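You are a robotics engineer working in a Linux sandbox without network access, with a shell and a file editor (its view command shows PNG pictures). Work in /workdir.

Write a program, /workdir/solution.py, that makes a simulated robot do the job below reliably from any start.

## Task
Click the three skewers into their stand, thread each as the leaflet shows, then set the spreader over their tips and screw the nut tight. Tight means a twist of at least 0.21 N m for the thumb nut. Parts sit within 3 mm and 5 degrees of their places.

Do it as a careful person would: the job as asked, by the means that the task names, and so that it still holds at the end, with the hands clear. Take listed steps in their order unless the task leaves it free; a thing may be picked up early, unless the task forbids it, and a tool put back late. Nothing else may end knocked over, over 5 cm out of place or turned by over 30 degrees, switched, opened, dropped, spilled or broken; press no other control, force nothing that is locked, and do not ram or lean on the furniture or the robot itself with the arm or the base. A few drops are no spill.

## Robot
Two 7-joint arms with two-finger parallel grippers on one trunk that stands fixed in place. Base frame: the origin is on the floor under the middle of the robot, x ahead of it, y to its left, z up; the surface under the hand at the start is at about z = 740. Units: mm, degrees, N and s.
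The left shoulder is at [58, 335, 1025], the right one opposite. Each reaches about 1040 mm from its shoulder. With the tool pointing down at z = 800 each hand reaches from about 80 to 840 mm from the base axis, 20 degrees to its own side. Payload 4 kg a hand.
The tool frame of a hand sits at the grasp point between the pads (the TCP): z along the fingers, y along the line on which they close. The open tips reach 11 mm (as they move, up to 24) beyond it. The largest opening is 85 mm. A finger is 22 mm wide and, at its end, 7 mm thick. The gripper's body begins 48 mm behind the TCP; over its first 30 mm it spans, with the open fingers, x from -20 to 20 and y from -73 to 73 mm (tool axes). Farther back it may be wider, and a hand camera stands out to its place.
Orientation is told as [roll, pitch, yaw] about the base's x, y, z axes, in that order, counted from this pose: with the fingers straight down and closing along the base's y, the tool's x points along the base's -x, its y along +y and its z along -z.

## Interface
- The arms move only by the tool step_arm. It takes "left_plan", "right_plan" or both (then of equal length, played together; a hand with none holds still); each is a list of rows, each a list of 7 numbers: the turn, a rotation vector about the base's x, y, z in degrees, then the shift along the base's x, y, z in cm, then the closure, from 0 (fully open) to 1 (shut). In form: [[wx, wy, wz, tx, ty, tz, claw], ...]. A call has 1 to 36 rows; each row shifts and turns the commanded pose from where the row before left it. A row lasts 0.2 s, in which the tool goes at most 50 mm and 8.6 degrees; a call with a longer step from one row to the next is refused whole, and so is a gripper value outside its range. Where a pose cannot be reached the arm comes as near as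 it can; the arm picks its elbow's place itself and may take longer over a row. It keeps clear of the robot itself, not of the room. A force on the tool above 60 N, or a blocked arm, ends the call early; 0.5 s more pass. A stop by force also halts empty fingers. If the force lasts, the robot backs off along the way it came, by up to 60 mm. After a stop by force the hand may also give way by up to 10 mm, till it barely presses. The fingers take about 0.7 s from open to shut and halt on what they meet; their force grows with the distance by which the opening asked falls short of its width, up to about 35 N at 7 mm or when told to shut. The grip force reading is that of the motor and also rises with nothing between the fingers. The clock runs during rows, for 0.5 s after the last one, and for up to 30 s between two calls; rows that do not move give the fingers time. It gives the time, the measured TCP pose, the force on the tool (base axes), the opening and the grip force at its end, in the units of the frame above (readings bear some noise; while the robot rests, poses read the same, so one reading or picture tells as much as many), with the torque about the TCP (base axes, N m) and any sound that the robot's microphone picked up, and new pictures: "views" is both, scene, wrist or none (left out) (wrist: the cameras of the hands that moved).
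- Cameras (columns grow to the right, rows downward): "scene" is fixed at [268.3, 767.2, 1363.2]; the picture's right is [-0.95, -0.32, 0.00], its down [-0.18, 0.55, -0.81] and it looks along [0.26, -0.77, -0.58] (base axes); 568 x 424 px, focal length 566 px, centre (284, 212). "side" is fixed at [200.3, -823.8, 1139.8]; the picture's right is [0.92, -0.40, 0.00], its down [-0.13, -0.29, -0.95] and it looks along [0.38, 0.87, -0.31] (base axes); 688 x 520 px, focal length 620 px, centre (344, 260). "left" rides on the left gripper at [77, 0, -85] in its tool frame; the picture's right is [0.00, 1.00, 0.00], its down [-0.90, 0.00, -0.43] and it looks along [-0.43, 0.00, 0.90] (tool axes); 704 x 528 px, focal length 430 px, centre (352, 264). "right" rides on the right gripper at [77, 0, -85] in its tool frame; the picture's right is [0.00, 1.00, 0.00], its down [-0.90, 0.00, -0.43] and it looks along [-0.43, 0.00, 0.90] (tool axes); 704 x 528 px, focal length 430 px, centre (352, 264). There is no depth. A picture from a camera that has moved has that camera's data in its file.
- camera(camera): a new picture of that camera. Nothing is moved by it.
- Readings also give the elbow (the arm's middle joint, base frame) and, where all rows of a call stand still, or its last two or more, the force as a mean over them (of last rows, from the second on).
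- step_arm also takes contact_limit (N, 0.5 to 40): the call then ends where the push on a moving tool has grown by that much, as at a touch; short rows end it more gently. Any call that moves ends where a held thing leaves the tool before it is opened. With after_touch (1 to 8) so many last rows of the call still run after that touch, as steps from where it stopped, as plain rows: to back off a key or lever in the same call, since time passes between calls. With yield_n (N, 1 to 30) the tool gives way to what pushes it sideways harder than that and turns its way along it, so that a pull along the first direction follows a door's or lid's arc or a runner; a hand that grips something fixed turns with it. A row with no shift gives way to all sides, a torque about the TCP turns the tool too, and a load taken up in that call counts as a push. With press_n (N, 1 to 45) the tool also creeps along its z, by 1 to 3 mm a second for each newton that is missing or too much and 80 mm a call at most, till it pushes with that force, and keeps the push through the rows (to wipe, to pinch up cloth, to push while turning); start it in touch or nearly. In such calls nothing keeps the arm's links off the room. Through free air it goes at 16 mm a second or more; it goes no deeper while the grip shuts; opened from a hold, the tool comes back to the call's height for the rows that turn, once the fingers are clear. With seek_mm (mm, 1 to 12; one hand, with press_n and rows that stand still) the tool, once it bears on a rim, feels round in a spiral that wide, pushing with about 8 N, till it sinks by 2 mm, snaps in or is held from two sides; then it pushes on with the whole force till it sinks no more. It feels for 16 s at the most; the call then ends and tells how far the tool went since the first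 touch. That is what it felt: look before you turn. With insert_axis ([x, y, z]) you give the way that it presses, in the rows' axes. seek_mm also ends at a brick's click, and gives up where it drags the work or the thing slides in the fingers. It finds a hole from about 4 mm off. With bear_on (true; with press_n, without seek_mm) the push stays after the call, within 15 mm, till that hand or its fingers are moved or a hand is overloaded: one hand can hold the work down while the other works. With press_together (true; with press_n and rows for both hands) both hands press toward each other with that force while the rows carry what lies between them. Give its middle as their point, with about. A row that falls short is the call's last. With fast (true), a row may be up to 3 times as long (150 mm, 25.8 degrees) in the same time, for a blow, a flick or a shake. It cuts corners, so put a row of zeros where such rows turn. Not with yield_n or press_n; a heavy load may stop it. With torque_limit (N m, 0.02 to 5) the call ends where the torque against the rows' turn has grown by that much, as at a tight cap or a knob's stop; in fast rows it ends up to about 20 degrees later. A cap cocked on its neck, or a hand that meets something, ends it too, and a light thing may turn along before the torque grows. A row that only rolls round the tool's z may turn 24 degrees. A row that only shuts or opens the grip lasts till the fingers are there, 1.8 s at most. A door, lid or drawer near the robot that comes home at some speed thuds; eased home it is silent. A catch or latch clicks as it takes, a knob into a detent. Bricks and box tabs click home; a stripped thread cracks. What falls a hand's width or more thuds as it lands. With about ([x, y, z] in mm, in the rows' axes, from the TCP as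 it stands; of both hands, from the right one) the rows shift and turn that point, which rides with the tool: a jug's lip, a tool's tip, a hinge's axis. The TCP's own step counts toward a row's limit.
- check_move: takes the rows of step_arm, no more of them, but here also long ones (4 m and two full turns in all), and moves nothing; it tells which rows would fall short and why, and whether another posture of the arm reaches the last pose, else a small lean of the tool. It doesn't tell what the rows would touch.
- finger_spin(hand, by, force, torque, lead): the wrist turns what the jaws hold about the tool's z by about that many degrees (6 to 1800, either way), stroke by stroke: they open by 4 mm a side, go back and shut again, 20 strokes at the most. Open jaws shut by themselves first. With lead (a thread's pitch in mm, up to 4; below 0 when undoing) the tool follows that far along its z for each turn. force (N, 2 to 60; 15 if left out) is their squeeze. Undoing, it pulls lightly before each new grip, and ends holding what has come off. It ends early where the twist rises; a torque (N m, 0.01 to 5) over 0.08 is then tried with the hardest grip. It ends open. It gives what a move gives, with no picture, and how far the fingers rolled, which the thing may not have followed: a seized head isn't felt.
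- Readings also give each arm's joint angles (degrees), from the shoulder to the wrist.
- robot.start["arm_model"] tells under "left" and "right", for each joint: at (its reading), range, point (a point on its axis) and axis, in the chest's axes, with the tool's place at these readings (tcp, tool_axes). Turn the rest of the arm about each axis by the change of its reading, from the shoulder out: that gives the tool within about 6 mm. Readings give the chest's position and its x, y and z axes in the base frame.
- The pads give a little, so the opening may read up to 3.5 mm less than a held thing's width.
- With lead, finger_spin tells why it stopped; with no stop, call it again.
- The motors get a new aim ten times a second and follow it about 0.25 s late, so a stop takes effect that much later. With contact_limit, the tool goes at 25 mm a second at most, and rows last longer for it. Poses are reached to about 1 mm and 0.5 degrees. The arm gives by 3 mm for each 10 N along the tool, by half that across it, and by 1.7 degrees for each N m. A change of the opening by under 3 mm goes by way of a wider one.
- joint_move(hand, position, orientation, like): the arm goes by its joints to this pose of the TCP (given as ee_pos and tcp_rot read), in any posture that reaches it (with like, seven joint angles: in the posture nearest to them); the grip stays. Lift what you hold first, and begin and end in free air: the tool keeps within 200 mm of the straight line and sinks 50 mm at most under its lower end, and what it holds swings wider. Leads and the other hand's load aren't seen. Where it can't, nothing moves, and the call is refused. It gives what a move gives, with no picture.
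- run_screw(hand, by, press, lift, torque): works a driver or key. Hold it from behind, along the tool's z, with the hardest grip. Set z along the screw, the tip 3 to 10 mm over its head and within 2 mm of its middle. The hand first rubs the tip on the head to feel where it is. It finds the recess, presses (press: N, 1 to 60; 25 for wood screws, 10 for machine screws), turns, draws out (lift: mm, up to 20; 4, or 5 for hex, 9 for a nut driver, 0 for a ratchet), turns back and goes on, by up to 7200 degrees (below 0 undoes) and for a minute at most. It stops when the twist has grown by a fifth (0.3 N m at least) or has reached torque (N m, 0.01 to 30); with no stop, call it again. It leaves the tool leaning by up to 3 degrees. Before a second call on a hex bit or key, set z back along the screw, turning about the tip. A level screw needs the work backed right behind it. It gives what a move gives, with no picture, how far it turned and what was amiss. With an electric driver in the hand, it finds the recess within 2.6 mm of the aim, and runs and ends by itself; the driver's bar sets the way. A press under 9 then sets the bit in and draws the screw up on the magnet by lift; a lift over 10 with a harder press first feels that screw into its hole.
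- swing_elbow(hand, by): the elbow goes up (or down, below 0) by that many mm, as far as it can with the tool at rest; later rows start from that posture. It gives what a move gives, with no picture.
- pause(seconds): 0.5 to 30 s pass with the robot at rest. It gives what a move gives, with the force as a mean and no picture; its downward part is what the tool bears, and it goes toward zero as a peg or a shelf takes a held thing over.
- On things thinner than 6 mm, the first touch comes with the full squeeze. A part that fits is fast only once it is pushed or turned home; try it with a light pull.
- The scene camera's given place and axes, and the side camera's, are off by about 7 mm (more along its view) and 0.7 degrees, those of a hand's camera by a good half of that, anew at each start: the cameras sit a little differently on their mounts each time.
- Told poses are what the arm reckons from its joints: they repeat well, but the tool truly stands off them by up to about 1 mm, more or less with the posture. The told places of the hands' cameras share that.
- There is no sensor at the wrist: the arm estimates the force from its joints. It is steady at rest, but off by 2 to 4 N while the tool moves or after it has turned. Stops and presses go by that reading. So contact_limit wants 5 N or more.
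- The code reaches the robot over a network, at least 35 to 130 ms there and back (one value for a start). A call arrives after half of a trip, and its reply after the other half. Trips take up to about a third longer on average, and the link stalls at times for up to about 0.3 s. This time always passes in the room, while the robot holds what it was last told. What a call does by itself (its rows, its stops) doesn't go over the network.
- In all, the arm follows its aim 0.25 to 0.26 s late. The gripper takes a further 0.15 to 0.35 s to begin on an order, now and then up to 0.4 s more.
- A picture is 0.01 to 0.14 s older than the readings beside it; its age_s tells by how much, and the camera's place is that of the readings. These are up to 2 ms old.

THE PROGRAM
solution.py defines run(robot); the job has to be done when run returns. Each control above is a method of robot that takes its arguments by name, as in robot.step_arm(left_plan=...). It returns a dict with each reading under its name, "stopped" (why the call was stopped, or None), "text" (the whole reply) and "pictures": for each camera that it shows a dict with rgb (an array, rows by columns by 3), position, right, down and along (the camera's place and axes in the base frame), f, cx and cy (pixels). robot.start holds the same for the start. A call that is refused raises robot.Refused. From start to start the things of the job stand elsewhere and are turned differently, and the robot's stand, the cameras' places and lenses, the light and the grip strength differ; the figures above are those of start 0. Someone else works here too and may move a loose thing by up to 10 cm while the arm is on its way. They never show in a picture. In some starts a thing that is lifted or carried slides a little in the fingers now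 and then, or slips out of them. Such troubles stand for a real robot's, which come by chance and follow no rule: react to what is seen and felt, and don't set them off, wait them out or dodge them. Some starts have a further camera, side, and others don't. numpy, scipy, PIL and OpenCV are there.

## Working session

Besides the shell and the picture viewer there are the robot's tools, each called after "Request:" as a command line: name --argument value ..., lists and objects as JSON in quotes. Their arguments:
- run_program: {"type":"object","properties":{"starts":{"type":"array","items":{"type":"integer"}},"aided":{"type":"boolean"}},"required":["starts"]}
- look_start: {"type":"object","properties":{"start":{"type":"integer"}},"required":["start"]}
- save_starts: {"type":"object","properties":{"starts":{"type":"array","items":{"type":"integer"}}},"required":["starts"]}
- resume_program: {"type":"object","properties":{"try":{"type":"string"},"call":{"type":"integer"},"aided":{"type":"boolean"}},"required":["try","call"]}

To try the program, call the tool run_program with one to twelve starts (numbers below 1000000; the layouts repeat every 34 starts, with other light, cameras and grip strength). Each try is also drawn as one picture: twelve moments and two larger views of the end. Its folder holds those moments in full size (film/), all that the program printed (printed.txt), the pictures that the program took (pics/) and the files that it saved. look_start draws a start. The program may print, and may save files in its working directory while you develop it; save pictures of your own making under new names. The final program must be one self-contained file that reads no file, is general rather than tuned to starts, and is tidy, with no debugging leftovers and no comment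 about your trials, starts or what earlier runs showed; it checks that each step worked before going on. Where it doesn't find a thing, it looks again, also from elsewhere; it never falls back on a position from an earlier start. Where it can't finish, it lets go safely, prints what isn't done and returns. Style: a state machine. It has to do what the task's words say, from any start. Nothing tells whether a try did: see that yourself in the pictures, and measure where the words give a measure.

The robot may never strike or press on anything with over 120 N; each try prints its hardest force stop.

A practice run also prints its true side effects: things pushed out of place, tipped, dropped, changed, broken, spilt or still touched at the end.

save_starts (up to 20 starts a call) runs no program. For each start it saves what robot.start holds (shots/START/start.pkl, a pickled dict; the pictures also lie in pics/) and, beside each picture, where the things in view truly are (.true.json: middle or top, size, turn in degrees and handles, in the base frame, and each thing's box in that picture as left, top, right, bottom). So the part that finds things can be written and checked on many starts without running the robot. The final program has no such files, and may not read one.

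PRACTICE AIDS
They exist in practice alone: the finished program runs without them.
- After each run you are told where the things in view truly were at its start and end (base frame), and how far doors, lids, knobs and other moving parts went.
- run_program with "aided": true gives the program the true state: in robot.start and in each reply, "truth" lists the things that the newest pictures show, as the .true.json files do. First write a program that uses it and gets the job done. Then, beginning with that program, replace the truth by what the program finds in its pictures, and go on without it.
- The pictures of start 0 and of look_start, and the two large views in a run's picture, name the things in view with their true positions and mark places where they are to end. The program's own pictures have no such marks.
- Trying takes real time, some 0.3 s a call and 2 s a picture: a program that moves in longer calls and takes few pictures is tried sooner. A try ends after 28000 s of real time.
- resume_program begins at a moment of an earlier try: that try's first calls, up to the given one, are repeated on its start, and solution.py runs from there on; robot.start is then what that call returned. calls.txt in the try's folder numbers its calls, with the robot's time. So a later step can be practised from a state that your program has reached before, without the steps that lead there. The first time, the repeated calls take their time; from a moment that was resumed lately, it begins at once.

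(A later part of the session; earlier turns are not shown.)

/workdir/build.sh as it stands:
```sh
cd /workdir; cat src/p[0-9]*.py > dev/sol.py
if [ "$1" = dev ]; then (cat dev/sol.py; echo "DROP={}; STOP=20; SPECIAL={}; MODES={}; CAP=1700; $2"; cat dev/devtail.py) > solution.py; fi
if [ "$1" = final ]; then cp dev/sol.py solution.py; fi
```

```bash
cd /workdir && sed -n 308,362p src/p3.py; cat src/p4.py
```

```text
class Terrain:
    """Heights over the table of what is not handled: boards, tray, cloth, leaflets and the like."""

    def __init__(self, views, dish):
        (_, red, yellow), seen = mosaic(views)
        self.boards, self.clutter = np.zeros((2, *seen.shape), np.float32)
        self.foreign = ~seen
        for corners in find_boards(views, red, yellow):
            self.boards[filled((corners[:, 1::-1] - CORNER[::-1]) / CELL)] = BOARD
        elsewhere = seen & ~within(dish, 95)
        for contour in regions(elsewhere & (red > 0.35), 8, 4000):
            self.foreign |= filled(contour)
            self.clutter[filled(contour)] = 30
        for contour in regions(elsewhere & (yellow < 0.125) & (abs(red) < 0.06), 8, 4500):
            patch = filled(cv2.convexHull(contour))
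            inside = ndimage.distance_transform_edt(patch) * CELL
            behind = GRID[..., 0] - GRID[..., 0][patch].min()
            stands_up = GRID[..., 0][patch].min() > dish[0] + 100
            self.clutter[patch] = (8 + 1.8 * behind if stands_up else np.where(inside > 12, 32, 8))[patch]
            self.foreign |= patch
        self.place_dish(dish)

    def place_dish(self, dish):
        self.ground = np.maximum(self.boards, np.float32(DISH_FLOOR * within(dish, 85)))
        rim = np.float32(14 * (within(dish, 86) & ~within(dish, 78)))
        self.heights = np.maximum.reduce([self.ground, rim, self.clutter * self.foreign])


@functools.cache
def resting_turns(kind, tumbled):
    """The ways a part may be turned: about the plumb line or, if it has tumbled, about any axis."""
    step = {SPREADER: 6, BLOCK: 5}.get(kind, 30 if tumbled else 15)
    spins = [turn(UP * yaw) for yaw in np.arange(0, kind.period or 1, step)]
    leans = (0,) if not tumbled else (0, 12, 180) if kind is SPREADER else range(0, 181 if kind in (SHRIMP, NUT) else 91, 30)
    return [turn(toward(a) * lean) @ spin for lean in leans for spin in spins
            for a in np.linspace(0, 360, 1 + int(15 * np.sin(np.radians(lean))), endpoint=False)]


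def resting_poses(view, kind, point, terrain, tumbled=False):
    """The likeliest poses of a part on the ground, whose coloured patch is seen toward a point."""
    poses = []
    for R in resting_turns(kind, tumbled):
        height = TABLE + terrain.ground[cells(point)] - ((kind.shape - kind.mark_at) @ R[2]).min()
        mark = view.eye + (point - view.eye) * (height - view.eye[2]) / (point[2] - view.eye[2])
        poses.append(Frame(R, mark - R @ kind.mark_at))
    return likeliest(view, kind.outline, poses, 16.2 if kind is BLOCK else 10.8, 5 if tumbled else 2)


def window_of(view, allowed):
    """The part of the grid round the allowed cells that a view shows."""
    inside = np.nonzero(allowed[::8, ::8] & view.shows(GRID[::8, ::8]))
    return tuple(slice(max(8 * min(i, default=0) - 60, 0), 8 * max(i, default=0) + 60) for i in inside)




# ---------------------------------------------------------------- planning

UPPER_ARM, FOREARM, HAND, REACH = 421.0, 315.0, 309.0, 728.0
ALOFT = TABLE + STUD_TOP + 15    # hands and their loads travel above this
CAMERA = np.array([77.0, 0.0, -85.0])    # in the tool frame
OPEN = 85.0
PINCH_COST, SHOVE_COST = 12.0, 18.0
RELEASE = 10.0    # how much wider than a part the fingers go to let go of it


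def wrist_offset(side, tool):
    """From the shoulder to the wrist."""
    return tool.p - HAND * tool.axis - [58, 335 * SIDES[side], 1025]


def strain(side, tool):
    """How hard a pose is on an arm: 0 is easy, and 1 the most that is asked of it."""
    offset = wrist_offset(side, tool)
    span, hinge = np.linalg.norm(offset), unit(np.cross(UP, offset))
    dip = np.arccos(np.clip((span ** 2 + FOREARM ** 2 - UPPER_ARM ** 2) / (2 * span * FOREARM), -1, 1))
    forearm = turn(hinge * np.degrees(dip)) @ unit(offset)
    bend = angle_between(forearm, tool.axis)
    droop = 90 - angle_between(np.cross(hinge, forearm), tool.axis)
    twist = angle_between(swing(forearm, tool.axis) @ hinge, -tool.R[:, 1])
    roll = angle_between(np.cross(forearm, tool.axis), -tool.R[:, 1]) * min(bend / 30, 1)
    return max(0, (span - 640) / (REACH - 640), (330 - span) / 80, (bend - 85) / 25, (30 - droop) / 50,
               (twist - 40) / 115, (roll - 90) / 70)


def effort(side, *tools):
    """The cost of these poses: their strain, and how far the wrist crosses over to the other arm's side."""
    worst = max(strain(side, tool) for tool in tools)
    crossing = max(0, -SIDES[side] * tools[0]([0, 0, -HAND])[1])
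    return 2.5 * worst ** 2 + crossing / 150 if worst <= 1 else np.inf


def within_reach(side, tool):
    """The pose, drawn level toward the shoulder as far as the arm's length demands."""
    offset = wrist_offset(side, tool)
    room = np.sqrt(REACH ** 2 - offset[2] ** 2) / np.hypot(*offset[:2])
    return tool + at_height(offset, 0) * min(room - 1, 0)


@functools.cache
def hand_points(opening):
    """Points all over the hand, in the tool frame: fingers, palm, knuckles, body, camera and wrist."""
    boxes = finger_boxes(opening) + [
        ((-20, 20), (-37, 37), (-78, -48)), ((-14, 14), (-69, 69), (-95, -56)),
        ((-45, 45), (-28, 28), (-150, -78)), ((-28, 28), (-45, 45), (-150, -78)),
        ((-58, -45), (-30, 30), (-112, -78)), ((45, 100), (-45, 45), (-112, -80)), ((-48, 48), (-40, 40), (-300, -295))]
    points = []
    for box in boxes:
        ticks = [np.linspace(a, b, int(abs(b - a) / 8) + 2) for a, b in box]
        lattice = np.array(list(itertools.product(*ticks)))
        points.append(lattice[(lattice[..., None] == box).any((1, 2))])
    return np.vstack(points)


class Relief:
    """Heights of all that a hand has to keep off, with a tight margin and with a roomy one."""

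    def __init__(self, scene, but=None):
        heights = scene.terrain.heights
        for vertices in scene.solids(but):
            hull = cv2.convexHull(np.int32(np.column_stack(cells(vertices)[::-1])))
            top = float(vertices[:, 2].max() - TABLE)
            heights = np.maximum(heights, cv2.fillConvexPoly(np.zeros_like(heights), hull, top))
        self.tight = np.maximum(cv2.dilate(heights, disc(1.6)), cv2.dilate((heights + 4) * (heights > 112), disc(4.6)))
        self.roomy = cv2.dilate(self.tight, disc(4.6))

    def lift(self, points, roomy=False):
        """How far the points have to rise to be clear."""
        return float((TABLE + (self.roomy if roomy else self.tight)[cells(points)] - points[:, 2]).max())


def hold_at(kind, heading, tilt, bite, depth=None):
    """The tool's pose in a part's frame. The part's axis runs through the pads, or so deep under their ends."""
    tip, R = fingertip(kind.width), attitude(heading, tilt)
    ahead, down = toward(heading) @ R * np.copysign(1, tilt), -UP @ R
    foremost, lowest = (7 * abs(way[0]) + (tip - 4) * way[2] + 4 for way in (ahead, down))
    place = foremost - depth if depth else ahead @ [np.clip((16 if kind is SHRIMP else 10) * down[0], -5, 5), 0, tip - 6]
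    return Frame(R, -R @ (place * ahead + (lowest - bite) * down))


def skewer_holds():
    """A skewer that lies down may only be reached near an end, and by the very edge of the pads."""
    for heading, tilt, bite in itertools.product(range(0, 360, 15), range(-150, 151, 10), range(-40, 71, 10)):
        risks = {None: 0} if abs(tilt) < 45 else {11: 0, 6: 1, 3.2: 2, 1.8: 5}
        for depth, risk in risks.items():
            yield risk + abs(bite) ** 0.5 / 3 + min(((tilt - 15) / 30) ** 2, 2), hold_at(SKEWER, heading, tilt, bite, depth)


def piece_holds(kind):
    """Squares turn true as the fingers close. Leaning pads ride up on a shrimp's flanks."""
    for heading, tilt, (rank, bite) in itertools.product(range(0, 360, 15), range(-60, 61, 10), enumerate(kind.bites)):
        if kind is SHRIMP:
            cost = abs(wrap(heading - 90, 180)) ** 0.5 / 2.5 + min(((tilt - 4) / 9) ** 2, 4 + abs(tilt) / 20)
        else:
            cost = abs(wrap(heading, 90)) / 6 * (kind.period == 90) + min(((tilt - 15) / 30) ** 2, abs(tilt) / 10)
        yield cost + rank, hold_at(kind, heading, tilt, bite)


@functools.cache
def holds(kind):
    """Ways to take a part, cheapest first, as (cost, the tool's pose in the part's frame)."""
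    return sorted(skewer_holds() if kind is SKEWER else piece_holds(kind), key=lambda way: way[0])


def stances(thing):
    """The poses that describe a part equally well and whose z could end upward."""
    pose, flip = thing.pose, Frame(turn([0, 180, 0]), np.zeros(3))
    if not thing.kind.period:
        pose = Frame(swing(UP, pose.axis) @ turn(UP * azimuth(pose.axis) * (pose.lean > 5)), pose.p)
    if thing.kind not in LAYERS:
        return [pose]
    return [stance for stance in (pose, pose @ flip) if stance.axis[2] > -0.3]


def grasps(thing):
    """The proper ways to take a part, cheapest first, as (cost, width, the part's stance, hold)."""
    return ((cost, thing.kind.width, stance, hold) for (cost, hold), stance in itertools.product(holds(thing.kind), stances(thing)))


def pinches(thing):
    """Makeshift ways to take a cramped or tumbled part: wherever the pads meet two opposite sides of it."""
    ways, poses = [], stances(thing)
    handles, widest = (SPREADER_ARMS, 12) if thing.kind is SPREADER else ([thing.kind.shape], OPEN)
    for points, heading in itertools.product(map(thing.pose, handles), range(0, 360, 15)):
        across = (points - points.mean(0)) @ toward(heading + 90)
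        middle = upright(points.mean(0) + toward(heading + 90) * (across.max() + across.min()) / 2)
        faces = points[across < across.min() + 2], points[across > across.max() - 2]
        tilts = range(-60, 61, 15) if np.ptp(across) < widest else ()
        for tilt, bite, depth in itertools.product(tilts, (6, 3, 1, -5), (None, 3, -5)):
            tool = middle @ hold_at(thing.kind, heading, tilt, bite, depth)
            on_pads = [face[(abs(face - [0, 0, 6]) < [9.5, OPEN, 16]).all(1)] for face in map(tool.inverse(), faces)]
            if all(map(len, on_pads)):
                skew = angle_between(on_pads[0].mean(0) - on_pads[1].mean(0), [0, 1, 0])
                stance = min(poses, key=lambda pose: pose.axis @ tool.axis)
                steepness = max(angle_between(stance.axis, -tool.axis) - 60, 0)
                cost = PINCH_COST + (skew / 10) ** 2 + (17 - bite - (depth or 11)) / 7 + steepness / 10 + abs(tilt) / 60
                ways.append((cost, round(np.ptp(across)), stance, stance.inverse() @ tool))
    return sorted(ways, key=lambda way: way[0])


@dataclass
class Plan:
    cost: float = np.inf
    tool: Frame = None
    side: str = None
    opening: float = None
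    thing: Thing = None
    hold: Frame = None
    width: float = None    # between the pads once they have closed
    makeshift: bool = False    # whether the part is only taken to be set down in the open
    shove: np.ndarray = None    # how far the part is moved along instead of being taken


def best_opening(thing, width, tool, relief):
    """The cost and the opening with which the fingers come down best on both sides of a part."""
    if tool.axis[2] > -0.4 or relief.lift(tool(hand_points(width))) > 1:
        return np.inf, None
    options, breadth = [(np.inf, None)], width
    if thing.kind in LAYERS:
        breadth = max(breadth, round(np.ptp(thing.vertices @ tool.R[:, 1])))
    for cost, play in ((0, 26), (0.2, 18), (0.7, 12), (1.6, 7)):
        points = tool(hand_points(breadth + play))
        if relief.lift(points) <= 1:
            options.append((cost + np.clip(relief.lift(points, roomy=True) - 1, 0, 3) / 3, breadth + play))
    return min(options)


def plan_grasp(thing, ways, relief, way_there, way_on=None):
    """The best of these ways to take a part, given the costs way_there(side, tool) and way_on(side, hold)."""
    best = Plan()
    for base, width, stance, hold in ways:
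        if base > best.cost:
            break
        tool = stance @ hold
        squeeze, opening = best_opening(thing, width, tool, relief)
        for side in SIDES if opening else ():
            cost = base + squeeze + way_there(side, tool)
            if cost < best.cost:
                cost += effort(side, tool, tool + UP * 40)
            if cost < best.cost and way_on:
                cost += way_on(side, hold)
            if cost < best.cost:
                best = Plan(cost, tool, side, opening, thing, hold, width, makeshift=not way_on)
    return best


def plan_shove(thing, scene, way_there):
    """How the closed fingertips push a cramped part, or draw it along by its top, to where there is more room."""
    place, best = thing.pose.p, Plan()
    others, everything = Relief(scene, but=thing), Relief(scene)
    level = scene.terrain.ground[cells(place)]
    to_low, to_tall = (ndimage.distance_transform_edt(others.tight < level + step) * CELL for step in (3, 18))
    room = np.minimum(to_low, to_tall - 14).clip(max=35)
    for way, behind in itertools.product(toward(np.arange(0, 360, 20)), (-9, 0, 22, 28, 36)):
        gain = room[cells(place + 18 * way)] - room[cells(place)]
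        shove = way * max(behind, 24)
        for heading, tilt in itertools.product(range(0, 360, 20), range(-60, 61, 20) if gain > 4 else ()):
            tool = upright(place - behind * way) @ hold_at(thing.kind, heading, tilt, 1 if behind > 0 else -thing.rise)
            points = tool(hand_points(0))
            if (everything if behind > 0 else others).lift(points) > 1:
                continue
            blocked = sum(others.lift(points + part * shove) > 1 for part in (0.25, 0.5, 0.75, 1))
            base = SHOVE_COST + blocked + 20 / gain + (behind <= 0) + abs(tilt) / 40
            for side in SIDES if base < best.cost else ():
                cost = base + way_there(side, tool) + effort(side, tool, tool + shove)
                best = Plan(cost, tool, side, 0, thing, shove=shove) if cost < best.cost else best
    return best


def plan_placing(side, kind, hold, seat, leeway, relief, like=None, inertia=0.0):
    """The best pose in which to let go of a held part: on its seat, or up to leeway above it.

    inertia is the cost of a quarter turn away from the pose like.
    """
    best = Plan()
    for yaw in range(0, 360, 120 if kind is SPREADER else 15):
        tool = seat @ upright(np.zeros(3), yaw) @ hold
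        askew = abs(wrap(yaw, kind.period)) if kind.period else 0
        cost = (askew > 0) + askew / 180 + (inertia * turn_between(tool, like) / 90 if like else 0)
        if cost > best.cost:
            continue
        drop = max(0, *(relief.lift(tool(hand_points(kind.width + play))) - 1 for play in (0, RELEASE)))
        if drop <= leeway:
            tool += UP * drop
            cost += drop / 80 + effort(side, tool, tool + UP * (leeway - drop + 30))
            best = Plan(cost, tool) if cost < best.cost else best
    return best


def free_spots(scene, relief, kind):
    """A few poses on level ground with room round them, in which a part can be set down."""
    uneven = cv2.morphologyEx(relief.tight, cv2.MORPH_GRADIENT, disc(3)) > 0
    taken = uneven | scene.terrain.foreign | (relief.tight > BOARD) | within(scene.stand.p, 130) | (GRID[..., 0] < 340)
    room, spots = np.float32(ndimage.distance_transform_edt(~taken) * CELL), []
    if kind is SKEWER:
        rooms = [(swing(UP, -toward(a)), cv2.erode(room, bar(a, SKEWER_LENGTH / 2))) for a in range(-90, 91, 45)]
    else:
        rooms = [(np.eye(3), room - abs(kind.shape[:, :2]).max())]
    for R, play in rooms:
        score = np.where(play > 14, np.minimum(play, 70) - np.linalg.norm(GRID - [560, 0, TABLE], axis=2) / 12, -np.inf)
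        for _ in range(5):
            cell = np.unravel_index(score.argmax(), score.shape)
            if score[cell] > -np.inf:
                spots.append(Frame(R, GRID[cell] + UP * (scene.terrain.ground[cell] - (kind.shape @ R[2]).min())))
            score[within(GRID[cell], 130)] = -np.inf
    return spots


def plan_setting_down(side, kind, hold, relief, spots):
    """Where to put a part down. One that is held too steeply is let go askew, and topples onto its base."""
    steepness, hinge = angle_between(hold.axis, -UP), unit(np.cross(hold.axis, -UP))
    for excess in [0] if kind is SKEWER else np.unique((steepness - np.array([60.5, 45, 30])).clip(0)):
        R = turn(hinge * excess)
        askew = Frame(R, UP * (kind.shape[:, 2].min() - (kind.shape @ R[2]).min())) @ hold
        plans = (plan_placing(side, kind, askew, spot, 12 if kind is SKEWER or excess else 2, relief) for spot in spots)
        best = min(plans, key=lambda plan: plan.cost, default=Plan())
        if best.tool:
            return Plan(best.cost + excess / 10, best.tool)
    return Plan()


def looking_at(point, distance, tilt=25):
    """The pose in which a hand's camera faces a point. With the usual tilt it looks straight down."""
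    R = attitude(0, tilt)
    return Frame(R, point - distance * attitude(0, tilt - 25)[:, 2] - R @ CAMERA)


def plan_study(rod, relief):
    """The side, and three poses abreast, from which a hand's camera sees a lying rod closely."""
    options, sideways = [], toward(azimuth(rod.axis) + 90)
    for side, tilt, distance in itertools.product(SIDES, (25, 10, -5), range(170, 420, 20)):
        tools = [looking_at(rod.p + way * sideways - [30, 0, 0], distance, tilt) for way in (-55, 0, 55)]
        if all(relief.lift(tool(hand_points(OPEN)), roomy=True) < -45 for tool in tools):
            options.append((effort(side, *tools) + distance / 30 - tilt / 20, side, tools))
    return min(options, key=lambda option: option[0])[1:]


def plan_vantage(side, point, bearing, rods):
    """A pose from which a hand's camera sees a point from the side, about along a bearing and past these rods."""
    best = Plan()
    for heading in np.arange(0, -121, -5) * SIDES[side]:
        R = attitude(heading + 180, -15)
        tool = Frame(R, point - 320 * attitude(heading, 50)[:, 2] - R @ CAMERA)
        in_line = sum(max(0, 1 - abs(np.cross(toward(heading), rod - point)[2]) / 20) for rod in rods)
        cost = effort(side, tool) / 2 + (wrap(heading - bearing, 180) / 25) ** 2 + 3 * in_line
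        best = Plan(cost, tool) if cost < best.cost else best
    return best
```

```bash
cd /workdir && cat src/p5.py src/p6.py | head -330
```

```text
# ---------------------------------------------------------------- the arms

HOME = np.array([480.0, 430.0, 1010.0])    # of the left hand; the right one's lies opposite
EASY_POSTURE = [-13, 19, 0, 90, 0, 71, 13]    # joint angles at home, with the elbow straight up


class Setback(Exception):
    """A step did not work."""


class Arm:
    """One arm with its gripper and its camera."""

    def __init__(self, robot, side):
        self.robot, self.side = robot, side
        self.note(robot.start)
        self.aim = self.tool
        self.asked_opening = min(self.opening, OPEN)
        self.load, self.hold = None, None    # the kind of part held, and the tool's pose in its frame
        picture = robot.start["pictures"][side]
        axes = Rotation.from_matrix(np.column_stack([picture[key] for key in ("right", "down", "along")]))
        self.camera = Camera(self.tool.inverse() @ Frame(axes.as_matrix(), picture["position"]))

    def note(self, reply):
        self.reply = reply
        turned = Rotation.from_euler("xyz", reply[self.side + "_tcp_rot"], degrees=True).as_matrix()
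        self.tool = Frame(turned @ np.diag([-1.0, 1.0, -1.0]), reply[self.side + "_ee_pos"])
        self.opening, self.squeeze = reply[self.side + "_opening"], reply[self.side + "_gripper_force"]
        self.joints = reply[self.side + "_joint angles"]

    @property
    def held(self):
        return Thing(self.load, self.tool @ self.hold.inverse())

    def grips(self, width):
        return 0.7 * width < self.opening < width + 5

    def heard(self, sound):
        return sound in str(self.reply.get("heard"))

    def play(self, steps, **options):
        """Runs rows of turns and shifts. Tells whether the call was stopped."""
        rows = [[*map(float, step), float(1 - self.asked_opening / OPEN)] for step in steps]
        self.note(self.robot.step_arm(**{self.side + "_plan": rows}, **options))
        if self.reply["stopped"] or "press_n" in options:
            self.aim = self.tool
        if self.load and self.opening < 2.5:
            name, self.load = self.load.name, None
            raise Setback(f"the {name} left the fingers")
        return bool(self.reply["stopped"])

    def rest(self, rows=3, **options):
        self.play(np.zeros((rows, 6)), **options)

    def set_opening(self, opening):
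        self.asked_opening = opening
        self.rest(1)

    def let_go(self):
        width, self.load = self.load.width, None
        self.set_opening(max(width, self.opening) + RELEASE)

    def look(self):
        self.rest(views="wrist")
        self.aim = self.tool
        return View(self.reply["pictures"][self.side], self.camera, self.tool, self.opening)

    def coordinates(self, tool, twist=0.0):
        """Place, tilt and heading of a pose, the heading wound to about this twist of the wrist."""
        tilt = swing(-UP, tool.axis)
        expected = azimuth(wrist_offset(self.side, tool)) + twist
        return np.r_[tool.p, rotvec_of(tilt), expected + wrap(azimuth(tilt.T @ tool.R[:, 0]) - expected)]

    def steps_to(self, goals, stride):
        roll, bend, spin = self.joints[4:]
        twist = -SIDES[self.side] * (spin + roll * np.cos(np.radians(bend)))
        stations = [self.coordinates(self.aim, twist)] + [self.coordinates(goal) for goal in goals]
        poses = [self.aim]
        for a, b in zip(stations, stations[1:]):
            turning = np.linalg.norm((b - a)[3:6]) + abs(b[6] - a[6])
            count = int(max(np.linalg.norm((b - a)[:3]) / stride, turning / 8) + 0.999)
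            poses += [within_reach(self.side, Frame(turn(c[3:6]) @ attitude(c[6], 0), c[:3]))
                      for c in np.linspace(a, b, count + 1)[1:]]
        self.aim = poses[-1]
        return [np.r_[rotvec_of(b.R @ a.R.T), (b.p - a.p) / 10] for a, b in zip(poses, poses[1:])]

    def move(self, *goals, stride=38):
        """Goes through free air by way of these poses."""
        for way in (goals, goals[-1:]):
            steps = self.steps_to(way, stride)
            for first in range(0, len(steps), 36):
                if self.play(steps[first:first + 36]):
                    raise Setback(f"the {self.side} arm was stopped: {self.reply['stopped']}")
            if np.linalg.norm(self.aim.p - self.tool.p) < 8 and turn_between(self.aim, self.tool) < 4:
                return
            self.rest(5)
            self.aim = self.tool
        raise Setback(f"the {self.side} arm fell short")

    def lower(self, goal):
        """Goes slowly to a pose and stops at a touch. Gives the distance that was left."""
        self.play(self.steps_to([goal], 5)[:36], contact_limit=8)
        return self.tool.p[2] - goal.p[2]

    def feel_in(self):
        """Presses down lightly and feels round for a hole."""
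        self.rest(5, press_n=10, seek_mm=4, insert_axis=[0, 0, -1])

    def aloft(self, tool):
        """The pose at the height at which hand and load just pass over everything."""
        lowest = tool(hand_points(0))[:, 2].min()
        if self.load:
            slip = 30 if self.load is SKEWER else 0
            lowest = min(lowest, (tool @ self.hold.inverse())(self.load.shape)[:, 2].min() - slip)
        return tool + UP * (ALOFT - lowest)

    def raised(self, tool):
        return max(tool, self.aloft(tool), key=lambda pose: pose.p[2])

    def travel(self, goal):
        self.move(self.raised(self.aim), self.raised(goal), goal)

    def park(self):
        """Goes home, and there unwinds the elbow if it has wandered."""
        home = Frame(attitude(0, 0), HOME * [1, SIDES[self.side], 1])
        if apart(home.p, self.aim.p) < 10 and turn_between(home, self.aim) < 5:
            return
        try:
            self.travel(home)
        finally:
            if not self.load and self.tool.p[2] > ALOFT + 80 and abs(self.joints[2]) > 20:
                self.unwind(home)

    def unwind(self, home):
        with contextlib.suppress(self.robot.Refused):
            self.note(self.robot.joint_move(hand=self.side, position=home.p.tolist(), orientation=[0, 0, 180], like=EASY_POSTURE))
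            self.aim = self.tool


# ---------------------------------------------------------------- the job

# Rounds of looking over the table: the cameras' places ahead, and to each hand's own side.
ROUNDS = (((340, 510, 680), 210), ((380, 560, 720), 50), ((330, 520, 710), 430))
MOST_SETBACKS = 30
STEEPEST_LOOK = 45    # a hand that leans more than this does not see the stand beneath it
TWISTS = (0.24, 0.3)    # N m asked of the nut, by a weak grip and by a strong one
PITCH = 1.25


class Job:
    """The state machine. Each state is a method that returns the next one."""

    def __init__(self, robot):
        self.robot = robot
        self.arms = {side: Arm(robot, side) for side in SIDES}
        self.arm = self.arms["left"]
        self.scene = self.grasp = self.placing = self.overview = None
        self.rounds = self.setbacks = 0
        self.visits = collections.Counter()    # how often each state was entered for the present step
        self.tried = []    # the grasps made for the present step
        self.leads = []    # where a fallen skewer may lie
        self.twist = min(TWISTS)
        self.fastened = False    # whether its skewer has clicked, or its nut has stood the twist

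    def run(self):
        state = self.survey
        while state:
            self.visits[state] += 1
            try:
                state = state() if self.visits[state] <= 25 and self.setbacks <= MOST_SETBACKS else self.give_up()
            except (Setback, self.robot.Refused) as trouble:
                print(f"Setback: {trouble}.")
                self.setbacks += 1
                for arm in self.arms.values():
                    arm.aim = arm.tool
                state = self.recover

    # ---- helpers

    @property
    def step(self):
        return STEPS[len(self.scene.done)]

    @property
    def seat(self):
        return self.scene.stand @ self.step.seat

    @property
    def other_arm(self):
        return next(arm for arm in self.arms.values() if arm is not self.arm)

    def use(self, side):
        """Makes one arm the working one and gets the other out of its way."""
        self.arm = self.arms[side]
        self.other_arm.park()
        if abs(self.arm.joints[2]) > 70:
            self.arm.park()
        return self.arm

    def park(self):
        self.other_arm.park()
        self.arm.park()

    def look_round(self):
        """Each free hand's views of the table, from other places each time."""
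        ahead, aside = ROUNDS[self.rounds % len(ROUNDS)]
        self.rounds += 1
        self.park()
        views = collections.defaultdict(list)
        for arm in (arm for arm in self.arms.values() if not arm.load):
            arm.asked_opening = OPEN
            for x in ahead:
                arm.travel(looking_at(np.array([x, aside * SIDES[arm.side] - 20, TABLE]), 440))
                views[arm.side].append(arm.look())
            arm.park()
        return views

    def look_from_side(self, point, bearing):
        """The other hand's view of a point over the stand."""
        rods = [*self.scene.stand([[0, 0, 0], *SOCKETS]), *(t.pose.p for t in self.scene.things() if t.kind is SKEWER)]
        vantage = plan_vantage(self.other_arm.side, point, bearing, [rod for rod in rods if apart(rod, point) > 20])
        if not vantage.tool:
            raise Setback("there is no side view of the stand")
        self.other_arm.asked_opening = OPEN
        self.other_arm.travel(vantage.tool)
        return self.other_arm.look()

    def plan_fitting(self, side, hold, relief, like=None, inertia=0.0):
        """Where the tool puts a part so held on the stand."""
        kind, seat = self.step.kind, self.seat
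        if kind is NUT and (hold.lean > 2.5 or apart(hold.p, (0, 0)) > 2):
            return Plan()
        leeway = TABLE + SKEWER_TIP - 20 - seat.p[2] if kind in LAYERS else 4
        return plan_placing(side, kind, hold, seat, leeway, relief, like, inertia)

    def plan_taking(self, things, inertia):
        """The best grasp of any of these parts, with an eye to fitting it afterwards; failing that, a makeshift."""
        scene, kind, known = self.scene, self.step.kind, {}
        relief = Relief(scene)
        spots = free_spots(scene, relief, kind)

        def way_there(side, tool):
            repeats = sum((apart(tool.p, old.p) < 25) * (1 + 2 * (abs(wrap(tool.yaw - old.yaw, 180)) < 20))
                          for old in self.tried)
            change = turn_between(tool, self.arm.tool) / 90 if side == self.arm.side else 1
            return repeats + inertia * change

        def way_on(side, hold):
            key = side, round(hold.p[2], 1), round(hold.R[2, 0], 2), round(hold.yaw) % (kind.period or 1)
            if key not in known:
                known[key] = self.plan_fitting(side, hold, relief).cost
                if known[key] == np.inf:
                    known[key] = 6 + (0 if kind is SKEWER else plan_setting_down(side, kind, hold, relief, spots).cost)
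            return known[key]

        plans = [plan_grasp(thing, grasps(thing), Relief(scene, but=thing), way_there, way_on) for thing in things]
        if kind is not SKEWER and all(plan.cost > PINCH_COST for plan in plans):
            plans += [plan_grasp(thing, pinches(thing), Relief(scene, but=thing), way_there) for thing in things]
        if kind is not SKEWER and all(plan.cost > SHOVE_COST for plan in plans):
            plans += [plan_shove(thing, scene, way_there) for thing in things]
        return min(plans, key=lambda plan: plan.cost, default=Plan())

    def above(self, plan, opening, gap):
        """A plan's pose, raised by a gap over its part and till the hand with this opening is well clear."""
        lift = Relief(self.scene, but=plan.thing).lift(plan.tool(hand_points(opening)), roomy=True)
        return plan.tool + UP * max(plan.thing.rise + gap, lift + 8)

    def wanted(self, near=None):
        """The loose parts that would do for the present step."""
        return [thing for thing in self.scene.things()
                if thing.kind is self.step.kind and (near is None or apart(thing.pose.p, near.pose.p) < 12)]

    def left_lying(self, thing):
        if thing.kind is SKEWER:
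            self.leads = [thing.pose]
        else:
            self.scene.loose.append(Thing(thing.kind, Frame(levelled(thing.pose), thing.pose.p), 0.7))
        return self.choose

    def step_done(self, pose):
        self.scene.done.append(Step(self.step.kind, upright(self.step.seat.p, pose.yaw), self.step.socket))
        self.visits.clear()
        self.tried, self.leads, self.rounds, self.placing, self.fastened = [], [], 0, None, False
        return self.choose if len(self.scene.done) < len(STEPS) else self.finish

    # ---- states

    def survey(self):
        """Calibrates the hand cameras and finds the stand and all loose parts."""
        if self.rounds > len(ROUNDS):
            return self.give_up
        by_side = self.look_round()
        if not all([calibrate(self.arms[side].camera, views) for side, views in by_side.items()]):
            return self.survey
        views = sum(by_side.values(), [])
        found = find_stand(views, [])
        if not found:
            return self.survey
        stand = upright(at_height(found.pose.p, TABLE), wrap(found.pose.yaw, 120))
        self.scene = Scene(Terrain(views, stand.p), stand)
        self.scene.review(views, within(stand.p, np.inf))
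        return self.choose

    def search(self):
        """Looks over the whole table again."""
        if self.rounds >= 4 * len(ROUNDS):
            return self.give_up
        scene, views = self.scene, sum(self.look_round().values(), [])
        any(map(scene.track_stand, sorted(views, key=lambda view: apart(view.eye, scene.stand.p))[:3]))
        scene.terrain.foreign &= Terrain(views, scene.stand.p).foreign
        scene.review(views, within(scene.stand.p, np.inf))
        if self.arm.load:
            return self.carry if self.visits[self.search] % 2 else self.set_down
        if self.step.kind is SKEWER:
            self.leads = scene.stray_skewers(views)
        return self.choose

    def study(self):
        """Measures a fallen skewer from straight above and from both sides."""
        lead = self.leads.pop(0)
        side, tools = plan_study(lead, Relief(self.scene))
        arm, views = self.use(side), []
        arm.asked_opening = OPEN
        for tool in tools:
            arm.travel(tool)
            views.append(arm.look().hide(*self.scene.assembly()))
        pose = measure_fallen(views, lead, self.scene.terrain)
        self.grasp = self.plan_taking([Thing(SKEWER, pose)] if pose else [], 0.2)
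```

```bash
cd /workdir && cat src/p5.py src/p6.py | tail -n +331; cat dev/devtail.py
```

```text
        if not self.grasp.tool:
            return self.choose
        self.grasp.tool += UP * -2
        return self.take

    def choose(self):
        if self.leads:
            return self.study
        self.grasp = self.plan_taking(self.wanted(), 0.2)
        return self.approach if self.grasp.tool else self.search

    def approach(self):
        """Looks at the chosen part from above and aside; it may have been moved meanwhile."""
        arm, grasp = self.use(self.grasp.side), self.grasp
        asides = [arm.aloft(grasp.tool + way * grasp.tool.R[:, 1]) for way in (-60, 60)]
        arm.asked_opening = OPEN
        arm.travel(min(asides, key=lambda tool: strain(arm.side, tool)))
        self.overview = arm.look()
        if grasp.thing.kind is not SKEWER and apart(grasp.thing.pose.p, self.scene.stand.p) < 110:
            self.scene.track_stand(self.overview)
        self.scene.review([self.overview], within(grasp.thing.pose.p, 150))
        return self.close_in if self.wanted(near=grasp.thing) else self.choose

    def close_in(self):
        """Measures the part from just above it and settles the grasp."""
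        arm, planned = self.arm, self.grasp
        thing = self.wanted(near=planned.thing)[0]
        arm.asked_opening = max(planned.opening, 60)
        arm.travel(self.above(planned, arm.asked_opening, 40))
        subject = thing if thing in self.scene.loose else self.scene.block
        pose = measure([self.overview, arm.look().hide(*self.scene.assembly())], subject, self.scene.terrain)
        if not pose:
            self.tried.append(planned.tool)
            raise Setback(f"the {subject.kind.name} is not where it was seen")
        subject.pose = pose
        self.grasp = self.plan_taking(self.wanted(near=thing), 1.5)
        if not self.grasp.tool:
            return self.choose
        as_planned = self.grasp.side == arm.side and turn_between(self.grasp.tool, planned.tool) < 35
        return self.take if as_planned or self.visits[self.close_in] > 3 else self.approach

    def take(self):
        arm, grasp, thing = self.use(self.grasp.side), self.grasp, self.grasp.thing
        self.tried.append(grasp.tool)
        above = self.above(grasp, grasp.opening, 22)
        arm.asked_opening = grasp.opening
        if apart(above.p, arm.aim.p) < 30 and turn_between(above, arm.aim) < 35 and arm.aim.p[2] > above.p[2] - 10:
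            arm.move(Frame(above.R, at_height(above.p, arm.aim.p[2])), above)
        else:
            arm.travel(above)
        if arm.lower(grasp.tool) > 4:
            raise Setback(f"the fingers met something above the {thing.kind.name}")
        if grasp.shove is not None:
            return self.shove
        arm.set_opening(0)
        self.scene.remove(thing)
        if not arm.grips(grasp.width) or arm.tool.p[2] > grasp.tool.p[2] + 4.5:
            arm.set_opening(grasp.opening)
            raise Setback(f"the fingers did not get hold of the {thing.kind.name}")
        arm.load, arm.hold = thing.kind, grasp.hold
        arm.move(arm.aim + UP * 36, stride=12)
        return self.set_down if grasp.makeshift else self.carry

    def shove(self):
        """Moves a cramped part into the open with the fingertips, from behind it or pressing on its top."""
        arm, plan = self.arm, self.grasp
        on_top = apart(plan.tool([0, 0, fingertip(0)]), plan.thing.pose.p) < 15
        options = dict(press_n=8, insert_axis=[0, 0, -1]) if on_top else dict(contact_limit=8)
        arm.play([np.zeros(6)] * 4 + arm.steps_to([arm.aim + plan.shove], 3), **options)
        arm.move(arm.aim + unit(plan.shove) * -3, stride=3)
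        arm.move(arm.raised(arm.aim), stride=20)
        self.scene.remove(plan.thing)
        return self.left_lying(Thing(plan.thing.kind, plan.thing.pose + unit(plan.shove) * 15))

    def carry(self):
        """Brings the held part high over its place, with the hand's camera facing the stand."""
        arm = self.arm
        easy = Frame(attitude(-25 * SIDES[arm.side], 25), self.seat.p)
        like, inertia = (easy, 2) if arm.load is SKEWER else (arm.tool, 0.1)
        self.placing = self.plan_fitting(arm.side, arm.hold, Relief(self.scene), like, inertia)
        if not self.placing.tool or not arm.grips(arm.load.width):
            return self.set_down
        arm.travel(arm.aloft(self.placing.tool if self.placing.tool.lean < STEEPEST_LOOK else easy))
        return self.align

    def align(self):
        """Measures the held part and the stand in one picture, and brings the one over the other."""
        arm, kind, view = self.arm, self.step.kind, self.arm.look()
        if kind is not SKEWER:
            pose = measure_held(view, arm.held)
            if not pose or not arm.grips(kind.width):
                return self.set_down
            arm.hold = pose.inverse() @ arm.tool
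        if not self.scene.track_stand(view.hide(*arm.held.convex_parts)):
            raise Setback("the stand is not in sight")
        before = self.placing.tool
        self.placing = self.plan_fitting(arm.side, arm.hold, Relief(self.scene), before, 5)
        if not self.placing.tool:
            return self.set_down
        arm.travel(arm.aloft(self.placing.tool))
        if apart(self.placing.tool.p, before.p) > 3 + self.visits[self.align] and self.placing.tool.lean < STEEPEST_LOOK:
            return self.align
        return {SKEWER: self.click_in, SPREADER: self.set_spreader, NUT: self.start_nut}.get(kind, self.thread)

    def click_in(self):
        """Sets the skewer plumb over its socket, as the other hand sees it, and pushes it home."""
        arm = self.arm
        if arm.lower(self.placing.tool + UP * 90) > 5:
            raise Setback("the skewer met something above its socket")
        view = self.look_from_side(at_height(self.seat.p, TABLE + 110), azimuth(arm.tool.R[:, 1]))
        pose = measure_skewer(view, self.scene, arm.held.pose, arm.tool)
        if pose:
            arm.hold = pose.inverse() @ arm.tool
        home = upright(self.seat.p, arm.held.pose.yaw) @ arm.hold
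        arm.move(home + UP * 70)
        arm.lower(home + UP * -12)
        if not arm.heard("snap"):
            arm.feel_in()
        if not arm.heard("snap"):
            raise Setback("the skewer did not click in")
        self.fastened = True
        arm.let_go()
        return self.check

    def thread(self):
        arm = self.arm
        arm.lower(self.placing.tool)
        if arm.held.pose.p[2] > TABLE + SKEWER_TIP - 14:
            raise Setback(f"the {arm.load.name} did not go onto its skewer")
        arm.let_go()
        return self.check

    def set_spreader(self):
        arm = self.arm
        if arm.lower(self.placing.tool + UP * -4) > 6.5:
            arm.feel_in()
        if arm.held.pose.p[2] > self.seat.p[2] + 3:
            raise Setback("the spreader did not go over the tips")
        arm.let_go()
        return self.check

    def start_nut(self):
        arm = self.arm
        arm.travel(arm.aloft(self.placing.tool))
        arm.lower(self.placing.tool + UP * 4)
        if arm.load and abs(arm.held.pose.p[2] - NUT.height / 2 - TABLE - STUD_TOP) > 6:
            raise Setback("the nut did not come to rest on the stud")
        arm.load, self.twist = None, float(np.interp(arm.squeeze, (22, 30), TWISTS))
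        return self.tighten

    def tighten(self):
        """Screws the nut on until it stands the asked twist without turning."""
        arm = self.arm
        arm.note(self.robot.finger_spin(hand=arm.side, by=1080, lead=PITCH, torque=self.twist))
        arm.aim, arm.asked_opening = arm.tool, arm.opening
        self.fastened = "torque" in str(arm.reply["stopped"]) and abs(float(arm.reply["fingers rolled"])) < 20
        if not self.fastened and self.visits[self.tighten] % 8 == 0:
            raise Setback("the nut does not get tight")
        return self.check if self.fastened else self.tighten

    def check(self):
        """Draws the hand off and looks whether the part sits in its place."""
        arm, kind = self.arm, self.step.kind
        arm.move(arm.raised(arm.aim + UP * 30))
        arm.asked_opening = OPEN
        if kind in (SPREADER, NUT):
            return self.inspect
        pose = find_seated((self.other_arm if kind is SKEWER else arm).look(), self.scene, self.step)
        return self.step_done(pose) if pose else self.inspect

    def inspect(self):
        """Looks at the part's place from the side. A part that slipped may have landed there, too."""
        kind = self.step.kind
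        self.arm.park()
        sightings = (find_seated(self.look_from_side(self.seat.p, bearing), self.scene, self.step) for bearing in (60, 120))
        pose = next(filter(None, sightings), None)
        if not pose:
            self.placing, self.fastened = None, False
            return self.search
        if kind in LAYERS or (self.fastened or kind is SPREADER) and self.step.is_met_by(pose):
            return self.step_done(pose)
        self.other_arm.park()
        if kind is NUT:
            self.arm.asked_opening = NUT.width + 20
            return self.start_nut
        self.grasp = self.plan_taking([Thing(kind, self.scene.stand @ pose)], 0)
        return self.take if self.grasp.tool else self.give_up

    def set_down(self):
        """Puts the held part on a free spot, or else back where it was, to take it afresh."""
        arm, scene = self.use(self.arm.side), self.scene
        relief = Relief(scene)
        spots = free_spots(scene, relief, arm.load)
        tool = plan_setting_down(arm.side, arm.load, arm.hold, relief, spots).tool or self.grasp.tool
        arm.travel(tool + UP * 60)
        arm.lower(tool)
        thing, self.placing = arm.held, None
        arm.let_go()
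        arm.move(arm.raised(arm.aim))
        return self.left_lying(thing)

    def recover(self):
        """Backs off upward after a setback and looks afresh."""
        arm = self.arm
        if not arm.load and arm.opening > arm.asked_opening + 2:
            arm.set_opening(min(arm.opening + RELEASE, OPEN))
        arm.move(arm.raised(arm.aim), stride=20)
        if not self.scene:
            return self.survey
        return self.inspect if self.placing and self.placing.tool and not arm.load else self.search

    def give_up(self):
        """Puts down what is held, clears the hands away and tells what is left to do."""
        for action in (self.set_down, self.park) if self.arm.load else (self.park,):
            with contextlib.suppress(Setback, self.robot.Refused):
                action()
        left = collections.Counter(step.kind.name for step in STEPS[len(self.scene.done) if self.scene else 0:])
        print("Not done:", ", ".join(f"{name} ({count})" for name, count in left.items()))

    def finish(self):
        with contextlib.suppress(Setback, self.robot.Refused):
            self.park()
        print("The skewers are threaded, the spreader is on and the nut is tight.")


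def run(robot):
    Job(robot).run()


# ======== development logging
import pickle, time, traceback
np.set_printoptions(precision=1, suppress=True, linewidth=200)
def _dev():
    global run, fit, best_fit
    LOG = open('log.txt', 'w'); REC = []; SNAP = {}
    def log(*a): print(*a, file=LOG, flush=True)
    def fr(f): return f'{f.p} yaw {f.yaw:.1f} lean {f.lean:.1f}' + f' to {azimuth(f.axis):.0f}' * int(f.lean > 5) if f else None
    class Proxy:
        def __init__(s, r): s.r = r; s.start = r.start; s.Refused = r.Refused; s.keep('start', {}, r.start)
        def keep(s, name, k, rep):
            c = dict(rep); c['pictures'] = {n: {a: b for a, b in p.items() if a != 'rgb'} for n, p in (rep.get('pictures') or {}).items()}
            REC.append((name, k, c))
        def __getattr__(s, name):
            def call(**k):
                try: rep = getattr(s.r, name)(**k)
                except s.r.Refused as e: log('   REFUSED', e); raise
                s.keep(name, k, rep)
                h = k.get('hand') or ('left' if 'left_plan' in k else 'right'); rows = k.get(h + '_plan', [])
                ex = {a: str(b)[:60] for a, b in rep.items() if b and not a.startswith(('left_', 'right_', 'chest', 'stopped in')) and 'joints allow' not in a and a not in ('time', 'text', 'pictures', 'truth')}
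                if h + '_ee_pos' in rep:
                    log(f'   #{len(REC)-1} {rep["time"]} {h[0]} n{len(rows)}', *[f'{a}={b}' for a, b in k.items() if 'plan' not in a and a != 'hand'], rep[h + '_ee_pos'], 'F', rep[h + '_contact_force'], 'op', rep[h + '_opening'], 'j', np.int32(rep[h + '_joint angles']), ex or '')
                return rep
            return call
    depth = [0]; last = []
    def spy(f):
        def g(*a, **k):
            depth[0] += 1
            try: r = f(*a, **k)
            finally: depth[0] -= 1
            if not depth[0]: last.append(r); del last[:-6]
            return r
        return g
    fit, best_fit = spy(fit), spy(best_fit)
    def tell(owner, name, before):
        f = owner[name] if isinstance(owner, dict) else getattr(owner, name)
        def g(*a, **k):
            last.clear(); b = before(*a); r = f(*a, **k)
            log(f'  {name}: from {b} ->', fr(r) if isinstance(r, Frame) else r, '| fits', *[f'({fr(x.pose)} s{x.support:.2f})' for x in last]); return r
        owner.__setitem__(name, g) if isinstance(owner, dict) else setattr(owner, name, g)
    G = globals()
    def truth(p):
        T = next((r['truth'] for _, _, r in REC[::-1] if r.get('truth')), [])
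        return ' TRUE ' + ' '.join(f"{t['name'][:14]}{t['centre']}y{t.get('yaw')}t{t.get('tilt')}" for t in T if np.linalg.norm(np.array(t['centre']) - p) < 22) if T else ''
    tell(G, 'measure', lambda v, t, ter: f'{t.kind.name} {fr(t.pose)} s{t.merit:.2f}' + truth(t.pose.p))
    tell(G, 'measure_held', lambda v, t: f'{t.kind.name} {fr(t.pose)}' + truth(t.pose.p))
    tell(G, 'measure_skewer', lambda v, s, p, *a: fr(p) + truth(p.p))
    tell(G, 'measure_fallen', lambda v, t, ter: f'{fr(t)}')
    tell(G, 'end_match', lambda v, p: p(64.5 * UP))
    tell(G, 'find_seated', lambda v, s, st: fr(s.stand @ st.seat) + truth(s.stand(st.seat.p)))
    tell(Scene, 'track_stand', lambda s, v: fr(s.stand) + truth(s.stand.p + UP * 77))
    def state(name):
        f = getattr(Job, name)
        def g(self):
            sc = self.scene; n = len(sc.done) if sc else 0
            log(f'== {name} [{n} {STEPS[n].kind.name if n < len(STEPS) else ""}] cpu {time.process_time():.0f}')
            if name in ('approach', 'take'):
                p = self.grasp; log(f'  grasp {p.side} cost {p.cost:.2f} {fr(p.tool)} open {p.opening} thing {fr(p.thing.pose)} hold z {p.hold and round(p.hold.p[2], 1)} {"MAKESHIFT w%s" % p.width if p.makeshift else ""} {"" if p.shove is None else p.shove}')
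            if name in ('align', 'thread', 'click_in', 'set_spreader', 'start_nut'): log(f'  placing cost {self.placing.cost:.2f} {fr(self.placing.tool)}')
            if sc:
                T = lambda x: x and (x.R, x.p)
                SNAP[len(REC) - 1, name] = dict(n=n if n < 3 else n + 20 - len(STEPS), short=len(STEPS) < 20, stand=T(sc.stand), side=self.arm.side, load=self.arm.load and self.arm.load.name, hold=T(self.arm.hold),
                    loose=[(t.kind.name, T(t.pose), t.merit) for t in sc.loose], block=sc.block and T(sc.block.pose), holes=list(sc.full_holes),
                    cams={s: (T(a.camera.mount), a.camera.gain) for s, a in self.arms.items()})
            if REC[-1][2].get('time', 0) > CAP and name not in ('give_up', 'set_down', 'finish'): print('DEV CAP'); return self.give_up
            try: r = f(self)
            except Setback as e: log('!! SETBACK', e); raise
            if name in ('survey', 'search') and self.scene:
                log('  stand', fr(self.scene.stand), *[f'{t.kind.name}{np.int32(t.pose.p)}{t.merit:.2f}' for t in self.scene.things()], 'LEADS', *map(fr, self.leads))
            return r
        g.__name__ = name; setattr(Job, name, g)
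    carry0, done0 = Job.carry, Job.step_done
    def carry(self):
        arm = self.arm; rng = np.random.default_rng(int(1000 * abs(arm.camera.mount.p.sum())) + len(REC)); name = arm.load.name
        name = len(self.scene.done); left = DROP.get(name, 0)
        if left > 0:
            DROP[name] = left - 1
            if rng.random() < left:
                goal = arm.aloft(Frame(arm.aim.R, self.seat.p))
                steps = arm.steps_to([arm.raised(arm.aim), goal], 38)[:29] + [np.zeros(6)] * 7; k = rng.integers(0, len(steps) - 7); log('  INJECTED DROP', k, len(steps) - 7)
                rows = [[*map(float, s), .3 if k <= i < k + 3 else 1.] for i, s in enumerate(steps)]
                arm.note(self.robot.step_arm(**{arm.side + '_plan': rows})); arm.aim = arm.tool; arm.rest(5)
        n = len(self.scene.done)
        if rng.random() < SPECIAL.get(n, 0):
            SPECIAL[n] -= 1
            if arm.load in LAYERS or rng.random() < .3:
                q = self.scene.stand.p + toward(rng.uniform(0, 360)) * rng.uniform(15, 65); log('  INJECTED DROP in dish', q)
                arm.travel(arm.aloft(Frame(attitude(-25 * SIDES[arm.side], 10), q)))
            else:
                log('  INJECTED DROP tumbling'); arm.travel(Frame(attitude(-70 * SIDES[arm.side], 112), [440, -40 * SIDES[arm.side], 960]))
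            arm.note(self.robot.step_arm(**{arm.side + '_plan': [[0.] * 6 + [.3]] * 4 + [[0.] * 6 + [1.]] * 7})); arm.rest(3)
        return carry0(self)
    def step_done(self, pose):
        r = done0(self, pose)
        return self.finish if len(self.scene.done) >= STOP else r
    Job.carry, Job.step_done = carry, step_done
    names = list(vars(Job)); [state(n) for n in names[names.index('survey'):] if not n.startswith('_')]
    inner = run
    def run(robot):
        key = int(sum(t['centre'][0] for t in robot.start.get('truth', []) if 'sausage' in t['name'])); log('key', key)
        exec(MODES.get(key, MODES.get(0, '')), G)
        try: inner(Proxy(robot))
        except Exception: log(traceback.format_exc()); print(traceback.format_exc()[-600:])
        finally: pickle.dump((REC, SNAP), open('rec.pkl', 'wb'))
_dev()
```

```bash
cd /workdir && cp -r src src_v5 && sh build.sh dev "CAP=1900" && tail -c 300 solution.py && python -c "import ast;ast.parse(open('solution.py').read())"
```

```text
h', []) if 'sausage' in t['name'])); log('key', key)
        exec(MODES.get(key, MODES.get(0, '')), G)
        try: inner(Proxy(robot))
        except Exception: log(traceback.format_exc()); print(traceback.format_exc()[-600:])
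        finally: pickle.dump((REC, SNAP), open('rec.pkl', 'wb'))
_dev()
```

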